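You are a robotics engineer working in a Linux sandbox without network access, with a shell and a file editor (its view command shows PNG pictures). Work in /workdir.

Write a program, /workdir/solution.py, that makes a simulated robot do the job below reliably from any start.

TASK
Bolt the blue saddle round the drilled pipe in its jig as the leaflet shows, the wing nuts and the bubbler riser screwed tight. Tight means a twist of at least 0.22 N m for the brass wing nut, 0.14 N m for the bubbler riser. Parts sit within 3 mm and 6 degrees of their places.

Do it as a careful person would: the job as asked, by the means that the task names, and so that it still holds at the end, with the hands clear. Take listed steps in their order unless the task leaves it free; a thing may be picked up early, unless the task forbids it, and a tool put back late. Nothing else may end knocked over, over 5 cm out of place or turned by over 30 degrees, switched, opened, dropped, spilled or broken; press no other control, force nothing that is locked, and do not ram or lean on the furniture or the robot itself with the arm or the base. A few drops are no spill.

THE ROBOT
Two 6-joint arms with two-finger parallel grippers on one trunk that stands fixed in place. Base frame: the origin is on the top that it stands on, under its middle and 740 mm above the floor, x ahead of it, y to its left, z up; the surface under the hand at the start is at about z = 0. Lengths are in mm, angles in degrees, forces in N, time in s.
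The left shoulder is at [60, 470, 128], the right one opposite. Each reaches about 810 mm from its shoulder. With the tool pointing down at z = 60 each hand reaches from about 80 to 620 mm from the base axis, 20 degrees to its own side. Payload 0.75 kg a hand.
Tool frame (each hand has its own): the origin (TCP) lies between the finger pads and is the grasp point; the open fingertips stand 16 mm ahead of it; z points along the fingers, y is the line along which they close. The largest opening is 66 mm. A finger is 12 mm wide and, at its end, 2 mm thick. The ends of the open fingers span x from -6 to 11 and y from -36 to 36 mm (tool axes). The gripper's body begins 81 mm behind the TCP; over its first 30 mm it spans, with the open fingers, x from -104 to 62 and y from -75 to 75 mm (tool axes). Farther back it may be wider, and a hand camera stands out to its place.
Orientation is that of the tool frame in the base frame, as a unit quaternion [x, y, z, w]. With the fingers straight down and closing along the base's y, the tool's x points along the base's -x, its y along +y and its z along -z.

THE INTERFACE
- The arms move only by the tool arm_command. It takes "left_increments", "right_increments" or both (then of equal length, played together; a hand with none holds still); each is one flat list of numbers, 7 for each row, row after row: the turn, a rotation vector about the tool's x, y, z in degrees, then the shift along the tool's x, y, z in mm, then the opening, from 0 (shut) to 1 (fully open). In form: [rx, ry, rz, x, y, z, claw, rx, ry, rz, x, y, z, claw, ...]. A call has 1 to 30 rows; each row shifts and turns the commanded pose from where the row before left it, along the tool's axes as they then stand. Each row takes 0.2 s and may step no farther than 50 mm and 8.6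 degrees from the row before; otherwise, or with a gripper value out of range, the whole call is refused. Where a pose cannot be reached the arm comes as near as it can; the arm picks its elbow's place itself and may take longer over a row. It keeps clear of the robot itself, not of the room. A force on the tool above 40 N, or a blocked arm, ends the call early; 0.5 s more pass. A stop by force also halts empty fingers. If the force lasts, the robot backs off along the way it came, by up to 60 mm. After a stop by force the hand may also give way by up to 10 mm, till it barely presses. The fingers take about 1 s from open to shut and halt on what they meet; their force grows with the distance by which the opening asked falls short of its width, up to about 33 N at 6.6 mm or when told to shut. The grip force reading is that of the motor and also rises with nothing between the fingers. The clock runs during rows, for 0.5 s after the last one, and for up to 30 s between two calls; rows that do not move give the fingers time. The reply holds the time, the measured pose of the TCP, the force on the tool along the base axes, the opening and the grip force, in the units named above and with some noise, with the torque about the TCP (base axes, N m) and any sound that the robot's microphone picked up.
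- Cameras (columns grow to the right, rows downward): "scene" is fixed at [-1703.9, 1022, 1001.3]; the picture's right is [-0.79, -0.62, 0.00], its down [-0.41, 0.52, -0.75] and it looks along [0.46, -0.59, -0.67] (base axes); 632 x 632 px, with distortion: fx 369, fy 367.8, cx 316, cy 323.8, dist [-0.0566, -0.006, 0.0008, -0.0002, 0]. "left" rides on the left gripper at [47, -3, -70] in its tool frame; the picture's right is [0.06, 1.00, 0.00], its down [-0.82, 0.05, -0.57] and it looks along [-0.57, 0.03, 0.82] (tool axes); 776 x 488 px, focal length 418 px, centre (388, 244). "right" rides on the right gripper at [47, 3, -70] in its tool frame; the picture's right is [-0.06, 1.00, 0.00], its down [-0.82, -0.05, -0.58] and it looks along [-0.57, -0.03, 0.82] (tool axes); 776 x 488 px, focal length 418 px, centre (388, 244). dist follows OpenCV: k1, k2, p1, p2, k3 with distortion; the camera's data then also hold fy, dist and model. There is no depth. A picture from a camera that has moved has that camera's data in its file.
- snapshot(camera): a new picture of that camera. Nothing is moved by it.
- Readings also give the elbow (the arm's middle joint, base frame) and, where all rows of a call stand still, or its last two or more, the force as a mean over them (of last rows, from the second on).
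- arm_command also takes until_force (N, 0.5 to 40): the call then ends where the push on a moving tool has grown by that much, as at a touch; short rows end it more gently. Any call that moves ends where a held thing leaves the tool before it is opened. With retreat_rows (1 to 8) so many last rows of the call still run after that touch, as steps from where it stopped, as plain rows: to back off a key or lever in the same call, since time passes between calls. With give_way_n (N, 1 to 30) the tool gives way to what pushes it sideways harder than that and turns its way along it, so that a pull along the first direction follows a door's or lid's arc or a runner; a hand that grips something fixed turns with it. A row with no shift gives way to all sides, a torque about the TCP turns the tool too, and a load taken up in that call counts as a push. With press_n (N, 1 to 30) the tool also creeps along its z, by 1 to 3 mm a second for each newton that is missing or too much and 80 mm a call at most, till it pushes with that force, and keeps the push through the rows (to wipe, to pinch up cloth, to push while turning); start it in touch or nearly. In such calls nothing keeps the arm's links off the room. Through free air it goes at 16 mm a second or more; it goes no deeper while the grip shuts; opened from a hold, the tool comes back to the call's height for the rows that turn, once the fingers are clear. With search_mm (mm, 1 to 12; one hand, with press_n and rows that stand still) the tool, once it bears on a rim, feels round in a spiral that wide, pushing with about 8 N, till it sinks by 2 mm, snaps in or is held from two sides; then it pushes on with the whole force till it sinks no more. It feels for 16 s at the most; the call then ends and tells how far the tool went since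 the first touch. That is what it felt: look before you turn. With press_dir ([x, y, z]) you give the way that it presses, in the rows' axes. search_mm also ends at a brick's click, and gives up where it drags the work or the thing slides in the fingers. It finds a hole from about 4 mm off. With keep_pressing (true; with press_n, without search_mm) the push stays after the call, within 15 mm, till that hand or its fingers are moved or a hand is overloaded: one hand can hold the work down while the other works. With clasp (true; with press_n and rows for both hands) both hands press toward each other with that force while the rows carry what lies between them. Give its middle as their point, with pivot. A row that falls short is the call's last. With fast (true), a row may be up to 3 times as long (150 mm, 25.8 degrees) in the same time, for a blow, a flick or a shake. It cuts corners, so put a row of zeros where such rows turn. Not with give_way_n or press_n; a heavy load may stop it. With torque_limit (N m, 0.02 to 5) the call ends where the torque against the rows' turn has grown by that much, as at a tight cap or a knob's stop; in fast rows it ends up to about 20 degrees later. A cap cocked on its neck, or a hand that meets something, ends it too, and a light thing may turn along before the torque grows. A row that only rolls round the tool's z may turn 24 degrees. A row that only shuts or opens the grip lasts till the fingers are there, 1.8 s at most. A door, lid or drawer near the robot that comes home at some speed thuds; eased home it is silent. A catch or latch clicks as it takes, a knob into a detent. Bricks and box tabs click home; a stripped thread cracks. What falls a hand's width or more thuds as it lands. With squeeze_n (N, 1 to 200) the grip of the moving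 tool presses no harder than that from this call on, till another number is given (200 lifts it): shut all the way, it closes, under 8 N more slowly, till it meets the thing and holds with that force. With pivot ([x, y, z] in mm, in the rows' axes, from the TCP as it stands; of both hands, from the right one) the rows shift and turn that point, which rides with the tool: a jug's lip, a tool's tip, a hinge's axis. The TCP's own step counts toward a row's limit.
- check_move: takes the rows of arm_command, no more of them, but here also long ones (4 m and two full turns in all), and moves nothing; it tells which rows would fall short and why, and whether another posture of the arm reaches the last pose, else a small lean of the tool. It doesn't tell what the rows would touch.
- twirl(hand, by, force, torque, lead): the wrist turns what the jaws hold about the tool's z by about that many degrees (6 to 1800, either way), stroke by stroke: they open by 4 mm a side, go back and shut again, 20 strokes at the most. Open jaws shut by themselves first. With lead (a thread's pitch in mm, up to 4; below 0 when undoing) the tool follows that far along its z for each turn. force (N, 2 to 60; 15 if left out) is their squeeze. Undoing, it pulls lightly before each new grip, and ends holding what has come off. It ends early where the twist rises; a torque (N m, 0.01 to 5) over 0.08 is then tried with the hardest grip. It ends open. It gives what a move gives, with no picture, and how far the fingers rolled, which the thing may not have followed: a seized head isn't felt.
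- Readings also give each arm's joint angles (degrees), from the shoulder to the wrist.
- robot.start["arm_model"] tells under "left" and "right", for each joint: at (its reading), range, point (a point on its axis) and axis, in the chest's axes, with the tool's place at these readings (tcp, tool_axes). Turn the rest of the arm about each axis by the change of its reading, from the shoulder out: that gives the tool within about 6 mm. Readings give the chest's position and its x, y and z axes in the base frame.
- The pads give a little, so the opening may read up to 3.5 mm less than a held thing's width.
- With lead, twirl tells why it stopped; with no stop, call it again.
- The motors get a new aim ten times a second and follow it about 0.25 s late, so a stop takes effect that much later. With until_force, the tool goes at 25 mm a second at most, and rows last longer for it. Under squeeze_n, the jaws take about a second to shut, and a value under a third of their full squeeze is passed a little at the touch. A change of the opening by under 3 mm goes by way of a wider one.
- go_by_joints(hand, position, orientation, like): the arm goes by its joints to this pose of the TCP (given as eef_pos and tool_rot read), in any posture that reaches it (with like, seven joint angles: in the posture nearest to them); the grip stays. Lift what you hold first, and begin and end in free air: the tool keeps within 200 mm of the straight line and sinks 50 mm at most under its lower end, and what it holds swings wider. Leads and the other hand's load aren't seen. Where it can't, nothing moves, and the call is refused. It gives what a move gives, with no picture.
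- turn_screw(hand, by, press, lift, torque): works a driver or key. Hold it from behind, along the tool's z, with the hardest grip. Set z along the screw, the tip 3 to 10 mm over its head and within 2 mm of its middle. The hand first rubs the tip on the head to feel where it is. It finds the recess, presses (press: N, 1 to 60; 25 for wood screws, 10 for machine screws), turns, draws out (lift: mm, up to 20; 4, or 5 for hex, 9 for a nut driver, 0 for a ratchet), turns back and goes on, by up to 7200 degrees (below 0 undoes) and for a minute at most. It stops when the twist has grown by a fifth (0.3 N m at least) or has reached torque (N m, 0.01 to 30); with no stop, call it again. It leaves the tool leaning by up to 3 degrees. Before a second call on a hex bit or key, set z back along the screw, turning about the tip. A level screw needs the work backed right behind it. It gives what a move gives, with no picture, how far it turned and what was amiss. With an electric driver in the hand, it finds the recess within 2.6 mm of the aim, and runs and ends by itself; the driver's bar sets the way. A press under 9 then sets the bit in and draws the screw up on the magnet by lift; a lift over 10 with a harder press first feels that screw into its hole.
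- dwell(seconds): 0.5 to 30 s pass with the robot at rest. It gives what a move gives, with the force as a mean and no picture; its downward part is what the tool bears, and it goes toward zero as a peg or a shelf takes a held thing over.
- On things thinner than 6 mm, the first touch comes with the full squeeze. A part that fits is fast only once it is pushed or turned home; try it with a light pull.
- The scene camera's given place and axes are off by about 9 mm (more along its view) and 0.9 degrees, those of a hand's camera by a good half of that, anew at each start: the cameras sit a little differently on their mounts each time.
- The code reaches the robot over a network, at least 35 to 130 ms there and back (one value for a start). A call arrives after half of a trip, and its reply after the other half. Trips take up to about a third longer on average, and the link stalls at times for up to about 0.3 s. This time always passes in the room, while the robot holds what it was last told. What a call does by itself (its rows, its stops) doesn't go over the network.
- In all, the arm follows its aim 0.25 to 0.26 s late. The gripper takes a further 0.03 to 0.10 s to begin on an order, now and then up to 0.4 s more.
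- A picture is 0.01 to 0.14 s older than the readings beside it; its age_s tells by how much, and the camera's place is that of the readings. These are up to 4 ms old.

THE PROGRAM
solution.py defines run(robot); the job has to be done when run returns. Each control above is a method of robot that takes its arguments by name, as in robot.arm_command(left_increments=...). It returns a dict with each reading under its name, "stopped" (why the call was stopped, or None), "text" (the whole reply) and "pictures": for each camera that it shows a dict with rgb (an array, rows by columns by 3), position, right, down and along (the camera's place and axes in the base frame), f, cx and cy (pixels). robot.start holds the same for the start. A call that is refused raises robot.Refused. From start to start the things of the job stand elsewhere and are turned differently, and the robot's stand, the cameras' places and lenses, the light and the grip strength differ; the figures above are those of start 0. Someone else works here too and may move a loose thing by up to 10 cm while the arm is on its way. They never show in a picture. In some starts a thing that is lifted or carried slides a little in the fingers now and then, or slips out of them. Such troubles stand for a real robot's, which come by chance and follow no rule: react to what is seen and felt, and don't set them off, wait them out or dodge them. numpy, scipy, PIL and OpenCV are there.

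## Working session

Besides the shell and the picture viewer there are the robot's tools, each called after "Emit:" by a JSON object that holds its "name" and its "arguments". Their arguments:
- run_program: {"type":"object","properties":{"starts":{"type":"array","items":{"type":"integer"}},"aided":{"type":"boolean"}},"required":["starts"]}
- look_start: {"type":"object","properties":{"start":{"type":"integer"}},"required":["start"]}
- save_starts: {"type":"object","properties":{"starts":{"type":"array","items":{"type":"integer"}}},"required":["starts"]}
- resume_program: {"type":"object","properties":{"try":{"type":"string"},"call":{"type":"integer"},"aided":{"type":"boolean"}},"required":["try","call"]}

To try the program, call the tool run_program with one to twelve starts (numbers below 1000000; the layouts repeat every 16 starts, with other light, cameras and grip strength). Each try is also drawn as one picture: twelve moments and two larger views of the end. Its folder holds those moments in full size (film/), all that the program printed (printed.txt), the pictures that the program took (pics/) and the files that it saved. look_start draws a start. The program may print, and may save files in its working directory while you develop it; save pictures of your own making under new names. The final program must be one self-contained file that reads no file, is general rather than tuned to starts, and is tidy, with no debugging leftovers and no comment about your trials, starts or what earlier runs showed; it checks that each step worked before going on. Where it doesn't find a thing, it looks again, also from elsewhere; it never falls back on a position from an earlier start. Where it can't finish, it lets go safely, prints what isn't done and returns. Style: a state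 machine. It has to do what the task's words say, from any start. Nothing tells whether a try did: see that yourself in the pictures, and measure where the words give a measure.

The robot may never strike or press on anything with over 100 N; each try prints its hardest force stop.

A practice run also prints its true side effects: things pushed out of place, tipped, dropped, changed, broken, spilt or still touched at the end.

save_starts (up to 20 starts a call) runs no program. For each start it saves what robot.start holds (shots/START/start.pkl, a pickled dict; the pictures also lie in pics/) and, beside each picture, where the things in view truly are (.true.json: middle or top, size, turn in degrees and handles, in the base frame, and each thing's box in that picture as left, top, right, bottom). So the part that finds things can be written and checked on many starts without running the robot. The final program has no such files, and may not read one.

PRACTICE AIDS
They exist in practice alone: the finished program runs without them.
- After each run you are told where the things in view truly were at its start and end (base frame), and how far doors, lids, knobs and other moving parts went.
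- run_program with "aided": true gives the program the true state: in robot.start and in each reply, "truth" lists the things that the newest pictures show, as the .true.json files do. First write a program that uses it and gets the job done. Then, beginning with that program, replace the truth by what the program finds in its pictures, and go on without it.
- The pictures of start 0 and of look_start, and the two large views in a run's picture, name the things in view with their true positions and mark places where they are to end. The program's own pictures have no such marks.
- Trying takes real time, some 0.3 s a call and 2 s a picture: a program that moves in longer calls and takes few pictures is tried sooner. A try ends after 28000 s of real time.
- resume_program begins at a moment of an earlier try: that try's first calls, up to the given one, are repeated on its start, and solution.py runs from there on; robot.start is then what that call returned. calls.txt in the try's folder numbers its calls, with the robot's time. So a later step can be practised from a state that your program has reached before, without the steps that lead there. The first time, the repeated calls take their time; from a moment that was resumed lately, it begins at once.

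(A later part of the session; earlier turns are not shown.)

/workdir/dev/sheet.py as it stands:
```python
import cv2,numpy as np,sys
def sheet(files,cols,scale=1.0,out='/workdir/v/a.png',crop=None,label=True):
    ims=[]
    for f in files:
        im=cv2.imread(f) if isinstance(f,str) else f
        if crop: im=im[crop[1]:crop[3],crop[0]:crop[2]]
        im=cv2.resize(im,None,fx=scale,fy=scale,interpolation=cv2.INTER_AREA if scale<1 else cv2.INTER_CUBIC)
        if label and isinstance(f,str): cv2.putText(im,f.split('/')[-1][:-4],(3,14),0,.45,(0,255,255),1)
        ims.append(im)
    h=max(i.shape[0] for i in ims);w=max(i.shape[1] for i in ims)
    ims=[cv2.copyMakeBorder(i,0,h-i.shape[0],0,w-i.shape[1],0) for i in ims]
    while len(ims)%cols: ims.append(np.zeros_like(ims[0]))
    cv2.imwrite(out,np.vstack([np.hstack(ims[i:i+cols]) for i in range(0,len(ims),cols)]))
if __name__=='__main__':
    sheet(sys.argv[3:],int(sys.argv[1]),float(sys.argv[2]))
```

Emit:
{"name": "run_program", "arguments": {"starts": [0,2,5,13], "aided": true}}

```text
start 0: the program ran to its end; ended at 51 s after 35 calls; force stops 0; side effects: none; picture: runs/009_start0/film.png
truly, at the start (base frame, mm): lower saddle half middle [94.0, -146.0, 10.0], turned 149.0 degrees; drilled pipe middle [470.0, -127.0, 17.0], turned 90.0 degrees; saddle outlet middle [212.0, -449.0, 22.0], turned 105.0 degrees; brass wing nut middle [330.0, -553.0, 12.0], turned 142.0 degrees; bubbler riser middle [433.0, -507.0, 44.0], turned -47.0 degrees; valve leaflet middle [629.0, 460.0, 133.0], turned -90.0 degrees; torn diaphragm middle [440.0, 330.0, 16.0], turned -90.0 degrees; green valve bonnet middle [350.0, 650.0, 29.0], turned -90.0 degrees; pump parts board middle [160.0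, -600.0, 10.0], turned -90.0 degrees; tray middle [380.0, 225.0, 12.0], turned -90.0 degrees; new diaphragm middle [270.0, 245.0, 16.0], turned -90.0 degrees; pipe rest middle [425.0, -190.0, 11.0], turned -90.0 degrees
truly, at the end (base frame, mm): lower saddle half middle [94.0, -146.0, 10.0], turned 149.0 degrees; drilled pipe middle [470.0, -127.0, 17.0], turned 90.0 degrees; saddle outlet middle [212.0, -449.0, 22.0], turned 105.0 degrees; saddle bolt middle [331.0, 4.0, 15.0], turned 65.0 degrees; bubbler riser middle [433.0, -507.0, 44.0], turned -47.0 degrees; pipe rest middle [425.0, -190.0, 11.0], turned -90.0 degrees; valve leaflet middle [629.0, 460.0, 133.0], turned -90.0 degrees; torn diaphragm middle [440.0, 330.0, 16.0], turned -90.0 degrees; green valve bonnet middle [350.0, 650.0, 29.0], turned -90.0 degrees; saddle leaflet middle [607.0, -192.0, 133.0], turned -91.0 degrees; washer board middle [376.0, 119.0, 8.0], turned -91.0 degrees; tray middle [380.0, 225.0, 12.0], turned -90.0 degrees; new diaphragm middle [270.0, 245.0, 16.0], turned -90.0 degrees; pump parts board middle [160.0, -600.0, 10.0], turned -90.0 degrees
.
.

start 2: the program ran to its end; ended at 46 s after 35 calls; force stops 0; side effects: none; picture: runs/009_start2/film.png
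truly, at the start (base frame, mm): lower saddle half middle [182.0, 92.0, 10.0], turned 134.0 degrees; drilled pipe middle [429.0, -124.0, 25.0], turned -97.0 degrees; orange grommet middle [422.0, 98.0, 19.0], turned -56.0 degrees; saddle outlet middle [140.0, -306.0, 22.0], turned 106.0 degrees; saddle bolt middle [384.0, 16.0, 15.0], turned -9.0 degrees; saddle washer middle [283.0, 115.0, 17.0], turned -92.0 degrees; saddle bolt middle [450.0, -326.0, 15.0], turned 166.0 degrees; saddle washer middle [338.0, 113.0, 17.0], turned -92.0 degrees; brass wing nut middle [498.0, -419.0, 12.0], turned -3.0 degrees; brass wing nut middle [358.0, -414.0, 12.0], turned 123.0 degrees; bubbler riser middle [228.0, -453.0, 44.0], turned -104.0 degrees; washer board middle [338.0, 113.0, 8.0], turned -92.0 degrees; pipe rest middle [428.0, -124.0, 11.0], turned -97.0 degrees; new diaphragm middle [270.0, 245.0, 16.0], turned -90.0 degrees; tray middle [380.0, 225.0, 12.0], turned -90.0 degrees; test gauge middle [245.0, -600.0, 44.0], turned -90.0 degrees
truly, at the end (base frame, mm): lower saddle half middle [182.0, 92.0, 10.0], turned 134.0 degrees; drilled pipe middle [429.0, -124.0, 25.0], turned -97.0 degrees; orange grommet middle [422.0, 98.0, 19.0], turned -56.0 degrees; saddle outlet middle [140.0, -306.0, 22.0], turned 106.0 degrees; saddle bolt middle [384.0, 16.0, 15.0], turned -9.0 degrees; saddle washer middle [283.0, 115.0, 17.0], turned -92.0 degrees; saddle washer middle [338.0, 113.0, 17.0], turned -92.0 degrees; bubbler riser middle [228.0, -453.0, 44.0], turned -104.0 degrees; pipe rest middle [428.0, -124.0, 11.0], turned -97.0 degrees; washer board middle [338.0, 113.0, 8.0], turned -92.0 degrees; tray middle [380.0, 225.0, 12.0], turned -90.0 degrees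; new diaphragm middle [270.0, 245.0, 16.0], turned -90.0 degrees; saddle leaflet middle [608.0, -163.0, 133.0], turned -90.0 degrees; torn diaphragm middle [440.0, 330.0, 16.0], turned -90.0 degrees; test gauge middle [245.0, -600.0, 44.0], turned -90.0 degrees; pump parts board middle [160.0, -600.0, 10.0], turned -90.0 degrees
.
.

start 5: the program ran to its end; ended at 51 s after 35 calls; force stops 0; side effects: none; picture: runs/009_start5/film.png
truly, at the start (base frame, mm): lower saddle half middle [160.0, -40.0, 10.0], turned 0.0 degrees; drilled pipe middle [420.0, -96.0, 25.0], turned -91.0 degrees; saddle outlet middle [109.0, -263.0, 22.0], turned 24.0 degrees; brass wing nut middle [374.0, -227.0, 12.0], turned 98.0 degrees; brass wing nut middle [344.0, -354.0, 12.0], turned -157.0 degrees; bubbler riser middle [450.0, -431.0, 44.0], turned 168.0 degrees; torn diaphragm middle [440.0, 330.0, 16.0], turned -90.0 degrees; green valve bonnet middle [350.0, 650.0, 29.0], turned -90.0 degrees; valve leaflet middle [629.0, 460.0, 133.0], turned -90.0 degrees; tray middle [380.0, 225.0, 12.0], turned -90.0 degrees; new diaphragm middle [270.0, 245.0, 16.0], turned -90.0 degrees; saddle leaflet middle [578.0, -156.0, 133.0], turned -90.0 degrees; pipe rest middle [419.0, -96.0, 11.0], turned -91.0 degrees; washer board middle [340.0, 104.0, 8.0], turned -93.0 degrees; test gauge middle [245.0, -600.0, 44.0], turned -90.0 degrees
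truly, at the end (base frame, mm): lower saddle half middle [160.0, -40.0, 10.0], turned 0.0 degrees; drilled pipe middle [420.0, -96.0, 25.0], turned -91.0 degrees; orange grommet middle [437.0, 110.0, 10.0], turned -111.0 degrees; saddle outlet middle [109.0, -263.0, 22.0], turned 24.0 degrees; saddle bolt middle [291.0, 44.0, 15.0], turned 32.0 degrees; saddle bolt middle [180.0, -181.0, 15.0], turned -105.0 degrees; brass wing nut middle [374.0, -227.0, 12.0], turned 98.0 degrees; bubbler riser middle [450.0, -431.0, 44.0], turned 168.0 degrees; pipe rest middle [419.0, -96.0, 11.0], turned -91.0 degrees; torn diaphragm middle [440.0, 330.0, 16.0], turned -90.0 degrees; green valve bonnet middle [350.0, 650.0, 29.0], turned -90.0 degrees; valve leaflet middle [629.0, 460.0, 133.0], turned -90.0 degrees; saddle leaflet middle [578.0, -156.0, 133.0], turned -90.0 degrees; tray middle [380.0, 225.0, 12.0], turned -90.0 degrees; washer board middle [340.0, 104.0, 8.0], turned -93.0 degrees; new diaphragm middle [270.0, 245.0, 16.0], turned -90.0 degrees
.
.

start 13: the program ran to its end; ended at 52 s after 35 calls; force stops 0; side effects: none; picture: runs/009_start13/film.png
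truly, at the start (base frame, mm): lower saddle half middle [128.0, -268.0, 10.0], turned -168.0 degrees; drilled pipe middle [408.0, -306.0, 25.0], turned -90.0 degrees; saddle outlet middle [406.0, -535.0, 22.0], turned -118.0 degrees; saddle bolt middle [376.0, -136.0, 15.0], turned -160.0 degrees; saddle washer middle [395.0, 3.0, 17.0], turned -94.0 degrees; saddle bolt middle [369.0, -84.0, 15.0], turned -154.0 degrees; brass wing nut middle [304.0, -465.0, 12.0], turned -24.0 degrees; brass wing nut middle [473.0, -436.0, 12.0], turned -158.0 degrees; bubbler riser middle [200.0, -535.0, 44.0], turned 116.0 degrees; green valve bonnet middle [350.0, 550.0, 29.0], turned -90.0 degrees; valve leaflet middle [629.0, 360.0, 133.0], turned -90.0 degrees; torn diaphragm middle [440.0, 230.0, 16.0], turned -90.0 degrees; pipe rest middle [406.0, -306.0, 11.0], turned -90.0 degrees; tray middle [380.0, 125.0, 12.0], turned -90.0 degrees; new diaphragm middle [270.0, 145.0, 16.0], turned -90.0 degrees; saddle leaflet middle [612.0, -326.0, 133.0], turned -90.0 degrees
truly, at the end (base frame, mm): lower saddle half middle [128.0, -268.0, 10.0], turned -168.0 degrees; drilled pipe middle [408.0, -306.0, 25.0], turned -90.0 degrees; saddle outlet middle [406.0, -535.0, 22.0], turned -118.0 degrees; saddle bolt middle [376.0, -136.0, 15.0], turned -160.0 degrees; saddle washer middle [395.0, 3.0, 17.0], turned -94.0 degrees; saddle bolt middle [369.0, -84.0, 15.0], turned -154.0 degrees; saddle washer middle [449.0, -1.0, 17.0], turned -94.0 degrees; bubbler riser middle [200.0, -535.0, 44.0], turned 116.0 degrees; pipe rest middle [406.0, -306.0, 11.0], turned -90.0 degrees; green valve bonnet middle [350.0, 550.0, 29.0], turned -90.0 degrees; valve leaflet middle [629.0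, 360.0, 133.0], turned -90.0 degrees; torn diaphragm middle [440.0, 230.0, 16.0], turned -90.0 degrees; saddle leaflet middle [612.0, -326.0, 133.0], turned -90.0 degrees; washer board middle [449.0, -1.0, 8.0], turned -94.0 degrees; tray middle [380.0, 125.0, 12.0], turned -90.0 degrees; new diaphragm middle [270.0, 145.0, 16.0], turned -90.0 degrees
.
.
```

```bash
cd /workdir && for s in 0 2 5 13; do head -3 runs/009_start$s/out.txt; tail -3 runs/009_start$s/out.txt | head -1; cut -c1-10 runs/009_start$s/out.txt | tr '\n' ' '; echo; stat -c '%y' runs/009_start$s/out.txt; done; python3 dev/sheet.py 5 0.4 $(for s in 0 2 5 13; do ls runs/009_start$s/pics/*.png | grep -v 000_ | head -9 | sed -n '1p;3p;5p;7p;8p'; done)
```

```text
fingers [ 4.96 -0.7   0.29 -0.07 -0.17 -0.21] {0: np.float64(0.7177869219639341), 1: np.float64(0.7845800281102355)}
True 0.8475647812591737 [  -0.15   -0.24    1.6     0.46   -0.1     4.57   -0.56    0.28    0.01    0.05    0.02    0.07    0.03    0.02  297.   -187.55    1.07]
True 0.85 [   0.08   -0.39    1.75    0.21    0.6     4.58   -0.54    0.28    0.02    0.04    0.02    0.12    0.      0.06  299.55 -186.53    0.37]
True 0.77 [  -0.15    0.07    2.01    0.03    0.43    5.06   -0.68    0.6    -0.09   -0.19   -0.17    0.82    0.11    0.11  297.69 -185.75    0.62]
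fingers [  True 0.847 True 0.85  True 0.85  True 0.89  True 0.91  True 0.94  False 0 [  True 0.8 [ True 0.79  True 0.91  True 0.92  True 0.77  True 0.88  True 0.87  True 0.86  True 0.77  . . 
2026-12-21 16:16:27.818597279 +0000
fingers [ 2.74  0.12 -0.2   0.11 -0.06  0.65] {0: np.float64(0.8064062285874517), 1: np.float64(0.8355909604322056)}
True 0.8720066942645803 [  -0.13   -0.12    3.66   -0.27   -0.27    2.65   -0.09   -0.22   -0.      0.06    0.03    0.01    0.06    0.06  294.34 -181.97    0.93]
True 0.89 [   0.09   -0.28    3.55   -0.39   -1.      2.63   -0.08   -0.22    0.01    0.07    0.03    0.06    0.04    0.09  294.06 -179.38    1.6 ]
True 0.83 [  -0.61    0.49    2.99   -0.93   -0.7     1.87    0.3     0.09    0.15    0.5     0.35    2.43   -0.06    0.45  296.09 -181.86    0.88]
fingers [  True 0.872 True 0.89  True 0.89  True 0.82  True 0.82  True 0.83  False 0 [  True 0.85  True 0.85  True 0.92  True 0.93  True 0.8 [ True 0.91  True 0.8 [ True 0.83  True 0.83  . . 
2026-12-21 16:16:27.314673717 +0000
fingers [-0.23  5.84  7.64  0.1  -0.28 -0.28] {0: np.float64(0.8651747252526942), 1: np.float64(0.8988014679392734)}
True 0.897450038310555 [  -0.05   -0.17   -2.37    0.96    0.2    -0.66    5.66    7.57   -0.03   -0.04   -0.02    0.09   -0.03   -0.04  301.75 -199.06   -0.75]
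True 0.9 [   0.62   -0.61   -2.25    0.52    0.61   -0.65    5.7     7.58   -0.     -0.04   -0.02    0.22   -0.11   -0.04  305.76 -195.24   -1.12]
True 0.82 [  -0.47    0.17   -1.73   -0.01    0.22    0.18    6.65    7.93    0.24   -0.49   -0.36    0.71   -0.42    0.15  302.23 -193.02   -0.5 ]
fingers [- True 0.897 True 0.9 [ True 0.91  True 0.84  True 0.93  True 0.92  False 0 [  True 0.81  True 0.9 [ True 0.93  True 0.94  True 0.82  True 0.88  True 0.83  True 0.84  True 0.82  . . 
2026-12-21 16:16:31.998121580 +0000
fingers [-0.46 -1.47 -4.14 -0.17 -0.28  0.15] {0: np.float64(0.743749186364763), 1: np.float64(0.7807512453801949)}
True 0.8308129091114559 [  -0.01    0.      3.58   -0.19   -0.44   -0.98   -1.17   -4.1     0.01    0.04    0.03   -0.01    0.05    0.06  294.69 -285.25   -0.53]
True 0.84 [  -0.16    0.02    3.42    0.1    -1.73   -1.01   -1.18   -4.1     0.      0.06    0.02   -0.01    0.07    0.12  292.8  -284.43    0.73]
True 0.8 [  -0.06    0.79    3.58   -0.44   -2.02   -0.53   -1.4    -3.58   -0.17   -0.13   -0.15    3.54    0.27   -0.05  293.12 -282.51    1.12]
fingers [- True 0.830 True 0.84  False 0 [  False 0 [  True 0.89  True 0.93  False 0 [  True 0.82  True 0.89  True 0.88  True 0.9 [ True 0.78  True 0.69  True 0.7 [ True 0.74  True 0.8 [ . . 
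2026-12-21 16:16:31.004201968 +0000
```

View /workdir/v/a.png

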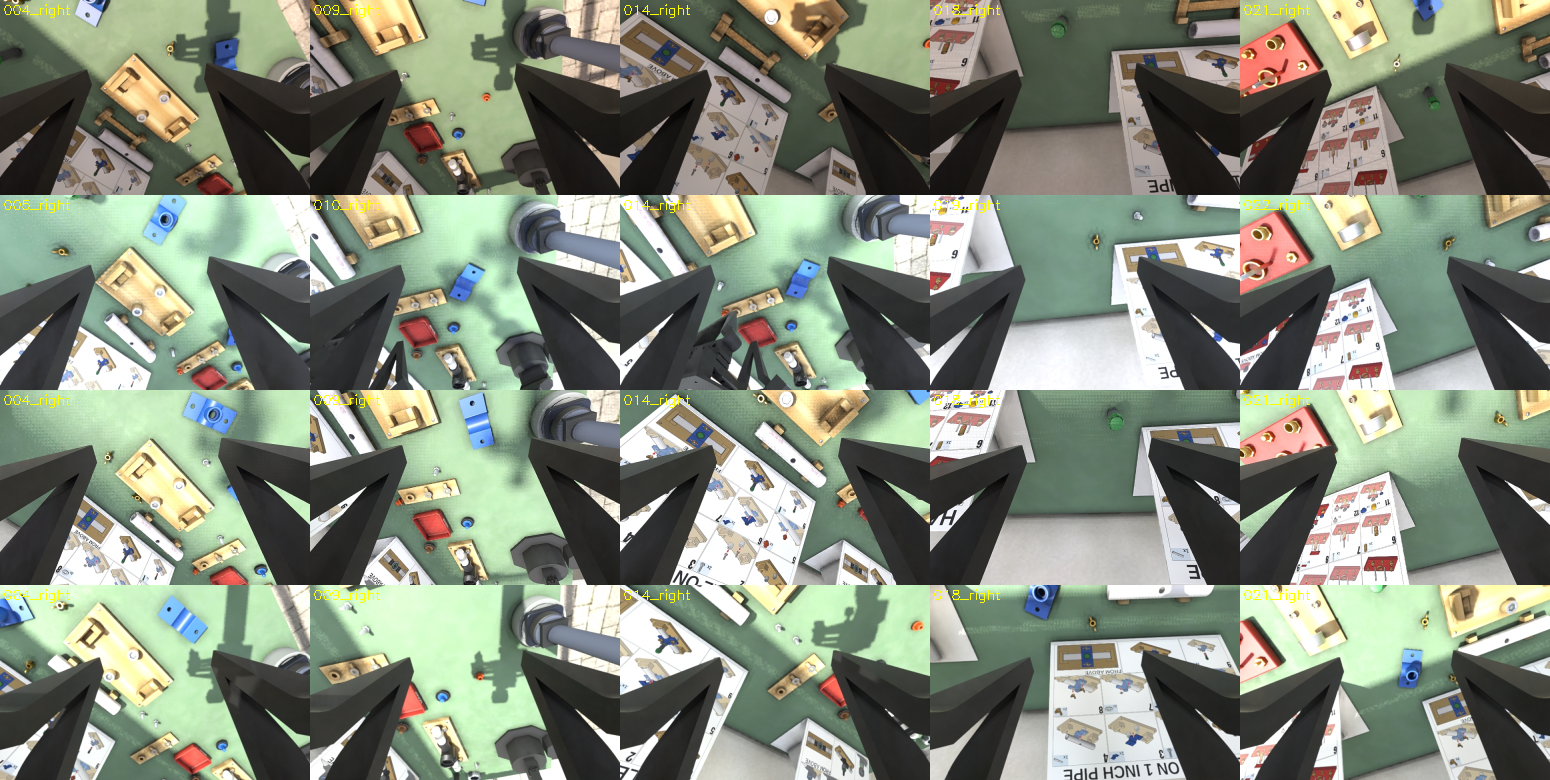

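```bash
cd /workdir; ls; ls src dev runs; wc -l src/*.py dev/*.py
```

```text
dev
pics
runs
shots
solution.py
src
start0
v
dev:
ba.pkl
ba.py
ba2.py
base0.py
build.py
cal0.py
cal8.pkl
cal_start1.pkl
common.py
data.py
kin0.py
lay.py
lib.py
s1.py
s2.py
s3.py
s4.py
s5.py
shapes.py
sheet.py
t1.py
t10.py
t11.py
t12.py
t13.py
t14.py
t2.py
t3.py
t4.py
t5.py
t6.py
t7.py
t8.py
t9.py
wrap.py
x1.py
x2.py
x3.py
x4.py

runs:
002_start1
003_start1
004_start1
005_start1
006_start9
007_start9
008_start11
009_start0
009_start13
009_start2
009_start5

src:
a_geom.py
b_mesh.py
c_view.py
d_kin.py
e_arm.py
f_models.py
g_calib.py
   76 src/a_geom.py
   79 src/b_mesh.py
  181 src/c_view.py
   26 src/d_kin.py
  181 src/e_arm.py
   67 src/f_models.py
  120 src/g_calib.py
   19 dev/ba.py
   23 dev/ba2.py
   51 dev/base0.py
    9 dev/build.py
   31 dev/cal0.py
    9 dev/common.py
   16 dev/data.py
   21 dev/kin0.py
   17 dev/lay.py
   49 dev/lib.py
   25 dev/s1.py
   21 dev/s2.py
   12 dev/s3.py
   25 dev/s4.py
   13 dev/s5.py
   30 dev/shapes.py
   15 dev/sheet.py
   21 dev/t1.py
   26 dev/t10.py
   32 dev/t11.py
   10 dev/t12.py
   38 dev/t13.py
   15 dev/t14.py
   32 dev/t2.py
   12 dev/t3.py
   30 dev/t4.py
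   12 dev/t5.py
   14 dev/t6.py
   16 dev/t7.py
   25 dev/t8.py
   23 dev/t9.py
   24 dev/wrap.py
   16 dev/x1.py
   17 dev/x2.py
   12 dev/x3.py
   13 dev/x4.py
 1504 total
```

```bash
cd /workdir; cat src/a_geom.py src/b_mesh.py src/c_view.py
```

```text
import cv2
import numpy as np
from scipy.spatial.transform import Rotation


# ---------------------------------------------------------------- geometry (mm, degrees)

def turn(vector):
    return cv2.Rodrigues(np.radians(np.asarray(vector, float)))[0]


def turn_of(matrix):
    return Rotation.from_matrix(matrix[:3, :3]).as_rotvec(degrees=True)


def pose(x=0.0, y=0.0, z=0.0, rx=0.0, ry=0.0, rz=0.0):
    """A shift with a turn given as a rotation vector."""
    out = np.eye(4)
    out[:3, :3] = turn([rx, ry, rz])
    out[:3, 3] = x, y, z
    return out


def frame(position, axes):
    out = np.eye(4)
    out[:3, :3] = axes[:3, :3]
    out[:3, 3] = position
    return out


def inv(t):
    return frame(-t[:3, :3].T @ t[:3, 3], t[:3, :3].T)


def apply(t, points):
    return np.asarray(points, float) @ t[:3, :3].T + t[:3, 3]


def six(t):
    return np.r_[t[:3, 3], turn_of(t)]


def nudged(t, step):
    """t shifted and turned about its own origin, along the axes of its parent."""
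    return frame(t[:3, 3] + step[:3], turn(step[3:6]) @ t[:3, :3])


def gap(a, b):
    """The step with which nudged() takes b to a."""
    return np.r_[a[:3, 3] - b[:3, 3], turn_of(a[:3, :3] @ b[:3, :3].T)]


def yaw_of(t):
    return np.degrees(np.arctan2(t[1, 0] - t[0, 1], t[0, 0] + t[1, 1]))


def lean_of(t):
    return np.degrees(np.arccos(np.clip(t[2, 2], -1, 1)))


def wrap(angle, period=360.0):
    return (angle + period / 2) % period - period / 2


def norm(v):
    return np.linalg.norm(v, axis=-1)


def unit(v):
    return v / np.maximum(norm(v), 1e-9)[..., None]


def slopes(function, x, step=1e-3):
    """A function's value and its Jacobian."""
    value = function(x)
    return value, np.stack([(function(x + d) - value) / step for d in step * np.eye(len(x))], -1)
# ---------------------------------------------------------------- shapes

class Solid:
    """A skin over rings of points. The rings run anticlockwise about the way in which they advance."""

    def __init__(self, rings, trust=1.0, lines=None):
        rings = np.asarray(rings, float)
        self.rings = np.concatenate([0 * rings[:1] + rings[0].mean(0), rings, 0 * rings[:1] + rings[-1].mean(0)])
        self.trust = trust
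        self.lines = lines or {}

    def moved(self, t):
        return Solid(apply(t, self.rings[1:-1]), self.trust, self.lines)


def circle(radius, z, n=36):
    a = np.arange(n) * 2 * np.pi / n
    return np.c_[radius * np.cos(a), radius * np.sin(a), np.full(n, float(z))]


def hexagon(flats, z, n=36):
    """Corners on the x axis."""
    a = np.arange(n) * 360 / n
    return circle(flats / 2 / np.cos(np.radians(wrap(a + 30, 60))), z, n)


def lathe(profile, n=36, **how):
    return Solid([circle(r, z, n) for r, z in profile], **how)


def block(x0, x1, y0, y1, z0, z1, **how):
    (x0, x1), (y0, y1) = sorted((x0, x1)), sorted((y0, y1))
    return Solid([[(x0, y0, z), (x1, y0, z), (x1, y1, z), (x0, y1, z)] for z in (z0, z1)], **how)


class Mesh:
    """Triangles that hide things, and edges that may show in a picture."""

    def __init__(self, solids):
        points, quads, ends, sides, trust, drawn = [], [], [], [], [], []
        first_point = first_quad = 0
        for solid in solids:
            m, n = solid.rings.shape[:2]
            at = first_point + np.arange(m * n).reshape(m, n)
            on = np.roll(at, -1, 1)
            quad = first_quad + np.arange((m - 1) * n).reshape(m - 1, n)
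            points.append(solid.rings.reshape(-1, 3))
            quads.append(np.stack([at[:-1], on[:-1], on[1:], at[1:]], -1).reshape(-1, 4))
            ends += [np.stack([at[1:-1], on[1:-1]], -1), np.stack([at[1:-2], at[2:-1]], -1)]
            sides += [np.stack([quad[:-1], quad[1:]], -1), np.stack([quad, np.roll(quad, 1, 1)], -1)[1:-1]]
            trust += [np.repeat([solid.lines.get(i, solid.trust) for i in range(m - 2)], n),
                      np.full((m - 3) * n, solid.trust)]
            drawn += [np.repeat([i in solid.lines for i in range(m - 2)], n), np.zeros((m - 3) * n, bool)]
            first_point += m * n
            first_quad += (m - 1) * n
        self.points, self.quads = np.concatenate(points), np.concatenate(quads)
        corner = self.points[self.quads]
        self.normals = unit(np.cross(corner[:, 2] - corner[:, 0], corner[:, 3] - corner[:, 1]))
        self.middles = corner.mean(1)
        ends, sides = (np.concatenate([a.reshape(-1, 2) for a in group]) for group in (ends, sides))
        trust, drawn = np.concatenate(trust), np.concatenate(drawn)
        fold = (self.normals[sides[:, 0]] * self.normals[sides[:, 1]]).sum(1)
        keep = (trust > 0) & (drawn | (fold < 0.9999))
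        self.ends, self.sides, self.trust = ends[keep], sides[keep], trust[keep]
        self.crease = (drawn | (fold < 0.87))[keep]

    def facing(self, eye):
        return ((eye - self.middles) * self.normals).sum(1) > 0


def strap(half_width, sections, **how):
    """A band as wide as x runs; each section gives y and z of its upper face, then of its lower face."""
    return Solid([[(-half_width, y0, z0), (half_width, y0, z0), (half_width, y1, z1), (-half_width, y1, z1)]
                  for y0, z0, y1, z1 in sections], **how)


def spot(radius, n=24, trust=1.0):
    """A round mark on a face, such as the mouth of a hole."""
    return lathe([(radius, 0), (radius, 0.02)], n, trust=0, lines={1: trust})
# ---------------------------------------------------------------- pictures and edge fitting

OPPONENT = np.array([[0.35, 0.45, 0.20], [1.10, -1.10, 0.0], [-0.45, -0.45, 0.90]], np.float32)


class Picture:
    """One picture of a hand camera; 'blind' marks the pixels that the fingers cover."""

    def __init__(self, data):
        self.rgb = np.ascontiguousarray(data["rgb"][..., :3])
        self.height, self.width = self.rgb.shape[:2]
        self.f = float(data["f"])
        self.centre = np.array([data["cx"], data["cy"]], float) - 0.5
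        self.smooth = cv2.GaussianBlur(self.rgb.astype(np.float32), (0, 0), 0.7)
        self.colour = self.smooth @ OPPONENT.T
        self.set_blind(np.zeros((self.height, self.width), bool))

    def set_blind(self, mask):
        self.blind, self._bins = mask, {}

    def project(self, points):
        return points[..., :2] / np.maximum(points[..., 2:], 1.0) * self.f + self.centre

    def ray(self, pixel):
        pixel = np.asarray(pixel, float)
        return np.concatenate([(pixel - self.centre) / self.f, np.ones(pixel.shape[:-1] + (1,))], -1)

    def look_up(self, image, pixels):
        u = np.clip(np.rint(pixels[..., 0]), 0, self.width - 1).astype(int)
        v = np.clip(np.rint(pixels[..., 1]), 0, self.height - 1).astype(int)
        return image[v, u]

    def shows(self, pixels, margin=3):
        inside = ((pixels >= margin) & (pixels < [self.width - margin, self.height - margin])).all(-1)
        return inside & ~self.look_up(self.blind, pixels)

    def edge_bins(self, spread):
        """For eight directions, how clearly an edge runs across that direction, from 0 to 1."""
        if spread not in self._bins:
            tone = np.log(self.smooth + 30) @ (OPPONENT * np.float32([[0.6], [1.0], [1.0]])).T
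            tone = cv2.GaussianBlur(tone, (0, 0), 0.45 * spread)
            dx, dy = cv2.Sobel(tone, -1, 1, 0) / 8, cv2.Sobel(tone, -1, 0, 1) / 8
            xx, xy, yy = (dx * dx).sum(2), (dx * dy).sum(2), (dy * dy).sum(2)
            power = xx + yy + (0.05 / (0.8 + 0.45 * spread)) ** 2
            bins = [((xx - yy) * np.cos(a) + 2 * xy * np.sin(a)) / power for a in np.arange(8) * np.pi / 4]
            bins = np.maximum(np.stack(bins, -1), -0.3).astype(np.float32)
            bins[self.blind] = 0
            bins[[0, -1]] = bins[:, [0, -1]] = 0
            self._bins[spread] = bins
        return self._bins[spread]

    def edges_near(self, pixels, normals, reach):
        """For each point, the offset along its normal of the likeliest edge, and that edge's clarity."""
        steps = np.arange(-2 * reach - 1.5, 2 * reach + 1.6, 0.5)
        line = pixels[:, None] + steps[None, :, None] * normals[:, None]
        along = normals[:, None, ::-1] * [1, -1]
        profile = sum(cv2.remap(self.colour, (line + k * along).astype(np.float32), None, cv2.INTER_LINEAR,
                                borderMode=cv2.BORDER_REPLICATE) for k in (-1, 0, 1)) / 3
        slope = norm(profile[:, 2:] - profile[:, :-2])
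        before, here, after = slope[:, :-2], slope[:, 1:-1], slope[:, 2:]
        peak = (here >= before) & (here > after) & self.shows(line[:, 2:-2], 2)
        offset = steps[2:-2] + 0.25 * np.clip((before - after) / np.minimum(before - 2 * here + after, -1e-6), -1, 1)
        merit = peak * here / (here + 15) * np.exp(-0.5 * (offset / reach) ** 2)
        best = np.arange(len(pixels)), merit.argmax(1)
        return offset[best], (merit[best] > 0) * here[best] ** 2 / (here[best] ** 2 + 36)


def hidden(points, bodies):
    """Which points (camera frame) lie behind the bodies, given as (mesh, pose in the camera frame)."""
    covered = np.zeros(len(points), bool)
    if not len(points):
        return covered
    rays = np.c_[points[:, :2] / points[:, 2:], np.ones(len(points))].astype(np.float32)
    for mesh, t in bodies:
        quads = apply(t, mesh.points)[mesh.quads[mesh.facing(inv(t)[:3, 3])]]
        quads = quads[(quads[..., 2] > 5).all(1)]
        flat = quads[..., :2] / quads[..., 2:]
        quads = quads[((flat.max(1) > rays[:, :2].min(0)) & (flat.min(1) < rays[:, :2].max(0))).all(1)]
        faces = np.concatenate([quads[:, [0, 1, 2]], quads[:, [0, 2, 3]]])
        faces = faces[np.abs(np.linalg.det(faces)) > 1e-3]
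        if len(faces):
            shares = (rays @ np.linalg.inv(faces).astype(np.float32).transpose(1, 2, 0).reshape(3, -1))
            a, b, c = np.split(shares, 3, axis=1)
            nearer = (a + b + c) * (points[:, 2:] - 0.7).astype(np.float32) > 1
            covered |= ((np.minimum(np.minimum(a, b), c) >= 0) & nearer).any(1)
    return covered


class Outline:
    """Points on those edges of a mesh that a picture should show."""

    def __init__(self, picture, mesh, t, others=(), spacing=4.0):
        front = mesh.facing(inv(t)[:3, 3])[mesh.sides]
        rim = front[:, 0] != front[:, 1]
        edges = np.flatnonzero(rim | (mesh.crease & front[:, 0]))
        ends = apply(t, mesh.points[mesh.ends[edges]])
        length = norm(picture.project(ends[:, 1]) - picture.project(ends[:, 0])) * (ends[..., 2] > 15).all(1)
        run = np.r_[0, np.cumsum(np.minimum(length, 1500))]
        marks = np.arange(spacing / 2, run[-1], spacing)
        at = np.searchsorted(run, marks) - 1
        share = ((marks - run[at]) / np.diff(run)[at])[:, None]
        seen = ends[at, 0] * (1 - share) + ends[at, 1] * share
        keep = picture.shows(picture.project(seen))
        keep[keep] = ~hidden(seen[keep], [(mesh, t), *others])
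        self.edges, self.share = edges[at[keep]], share[keep]
        a, b = mesh.points[mesh.ends[self.edges]].transpose(1, 0, 2)
        self.points, self.ways = a + (b - a) * self.share, unit(b - a)
        self.weights = mesh.trust[self.edges] * np.where(rim[self.edges], 1.0, 0.7)
        self.picture = picture

    def place(self, t):
        """Pixels and normals with the mesh at pose t."""
        points = apply(t, self.points)
        pixels = self.picture.project(points)
        way = unit(self.picture.project(points + 0.1 * self.ways @ t[:3, :3].T) - pixels)
        return pixels, way[:, ::-1] * [1, -1]

    def sweep(self, t, shifts, spread):
        """Mean edge clarity under the outline at pose t, for each of many shifts along the camera's axes."""
        picture, normals = self.picture, self.place(t)[1]
        which = np.rint(np.arctan2(normals[:, 1], normals[:, 0]) * 8 / np.pi).astype(np.int32) % 8
        points, shifts = apply(t, self.points).astype(np.float32), np.asarray(shifts, np.float32)
        bins, weights = picture.edge_bins(spread).ravel(), np.float32(self.weights / max(self.weights.sum(), 1e-9))
        out = []
        for first in range(0, len(shifts), 400):
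            x, y, z = (shifts[first:first + 400, k, None] + points[:, k] for k in range(3))
            scale = picture.f / np.maximum(z, 1)
            u = np.clip(x * scale + float(picture.centre[0] + 0.5), 0, picture.width - 1).astype(np.int32)
            v = np.clip(y * scale + float(picture.centre[1] + 0.5), 0, picture.height - 1).astype(np.int32)
            out.append(bins.take((v * picture.width + u) * 8 + which) @ weights)
        return np.concatenate(out)

    def search(self, poses, shifts, spread):
        """The best of some poses under many shifts, and its score."""
        merit = np.array([self.sweep(t, shifts, spread) for t in poses])
        i, k = np.unravel_index(merit.argmax(), merit.shape)
        return pose(*shifts[k]) @ poses[i], merit[i, k]


class Fit:
    """Gauss-Newton fit of parameters x to the edges in pictures.

    layout(x) lists (picture, mesh, pose in the camera frame, fitted); a mesh that is not fitted only hides.
    """

    def __init__(self, layout, x, mean, information, reaches=(4, 2.5, 1.5, 1.0, 1.0), spacing=4.0):
        x = np.array(x, float)
        for reach in reaches:
            items = layout(x)
            found = []
            for i, (picture, mesh, t, fitted) in enumerate(items):
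                if fitted:
                    others = [(m, u) for k, (p, m, u, _) in enumerate(items) if p is picture and k != i]
                    outline = Outline(picture, mesh, t, others, spacing)
                    if len(outline.points):
                        pixels, normals = outline.place(t)
                        offset, clarity = picture.edges_near(pixels, normals, reach)
                        found.append((i, outline, normals, (pixels * normals).sum(1) + offset, clarity))
            self.x, self.information, self.support, self.seen = x, 0 * information, {}, {}
            if not found:
                return

            def misses(y):
                at = layout(y)
                return np.concatenate([(o.picture.project(apply(at[i][2], o.points)) * n).sum(1) - aim
                                       for i, o, n, aim, _ in found])

            miss, jacobian = slopes(misses, x)
            weight = np.concatenate([o.weights * clarity for _, o, _, _, clarity in found]) * spacing / 4
            step = np.zeros(len(x))
            for _ in range(4):
                robust = weight / (1 + ((miss + jacobian @ step) / (0.55 * reach)) ** 2)
                own = jacobian.T @ (jacobian * robust[:, None])
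                step = np.linalg.solve(own + information, information @ (mean - x) - jacobian.T @ (robust * miss))
            x = x + step
            close = np.abs(miss + jacobian @ step) < 1.0
            for i, outline, _, _, clarity in found:
                hit, close = close[:len(clarity)], close[len(clarity):]
                self.seen[i] = outline.weights.sum() * spacing
                self.support[i] = (outline.weights * clarity * hit).sum() / outline.weights.sum()
            self.x, self.information = x, own
```

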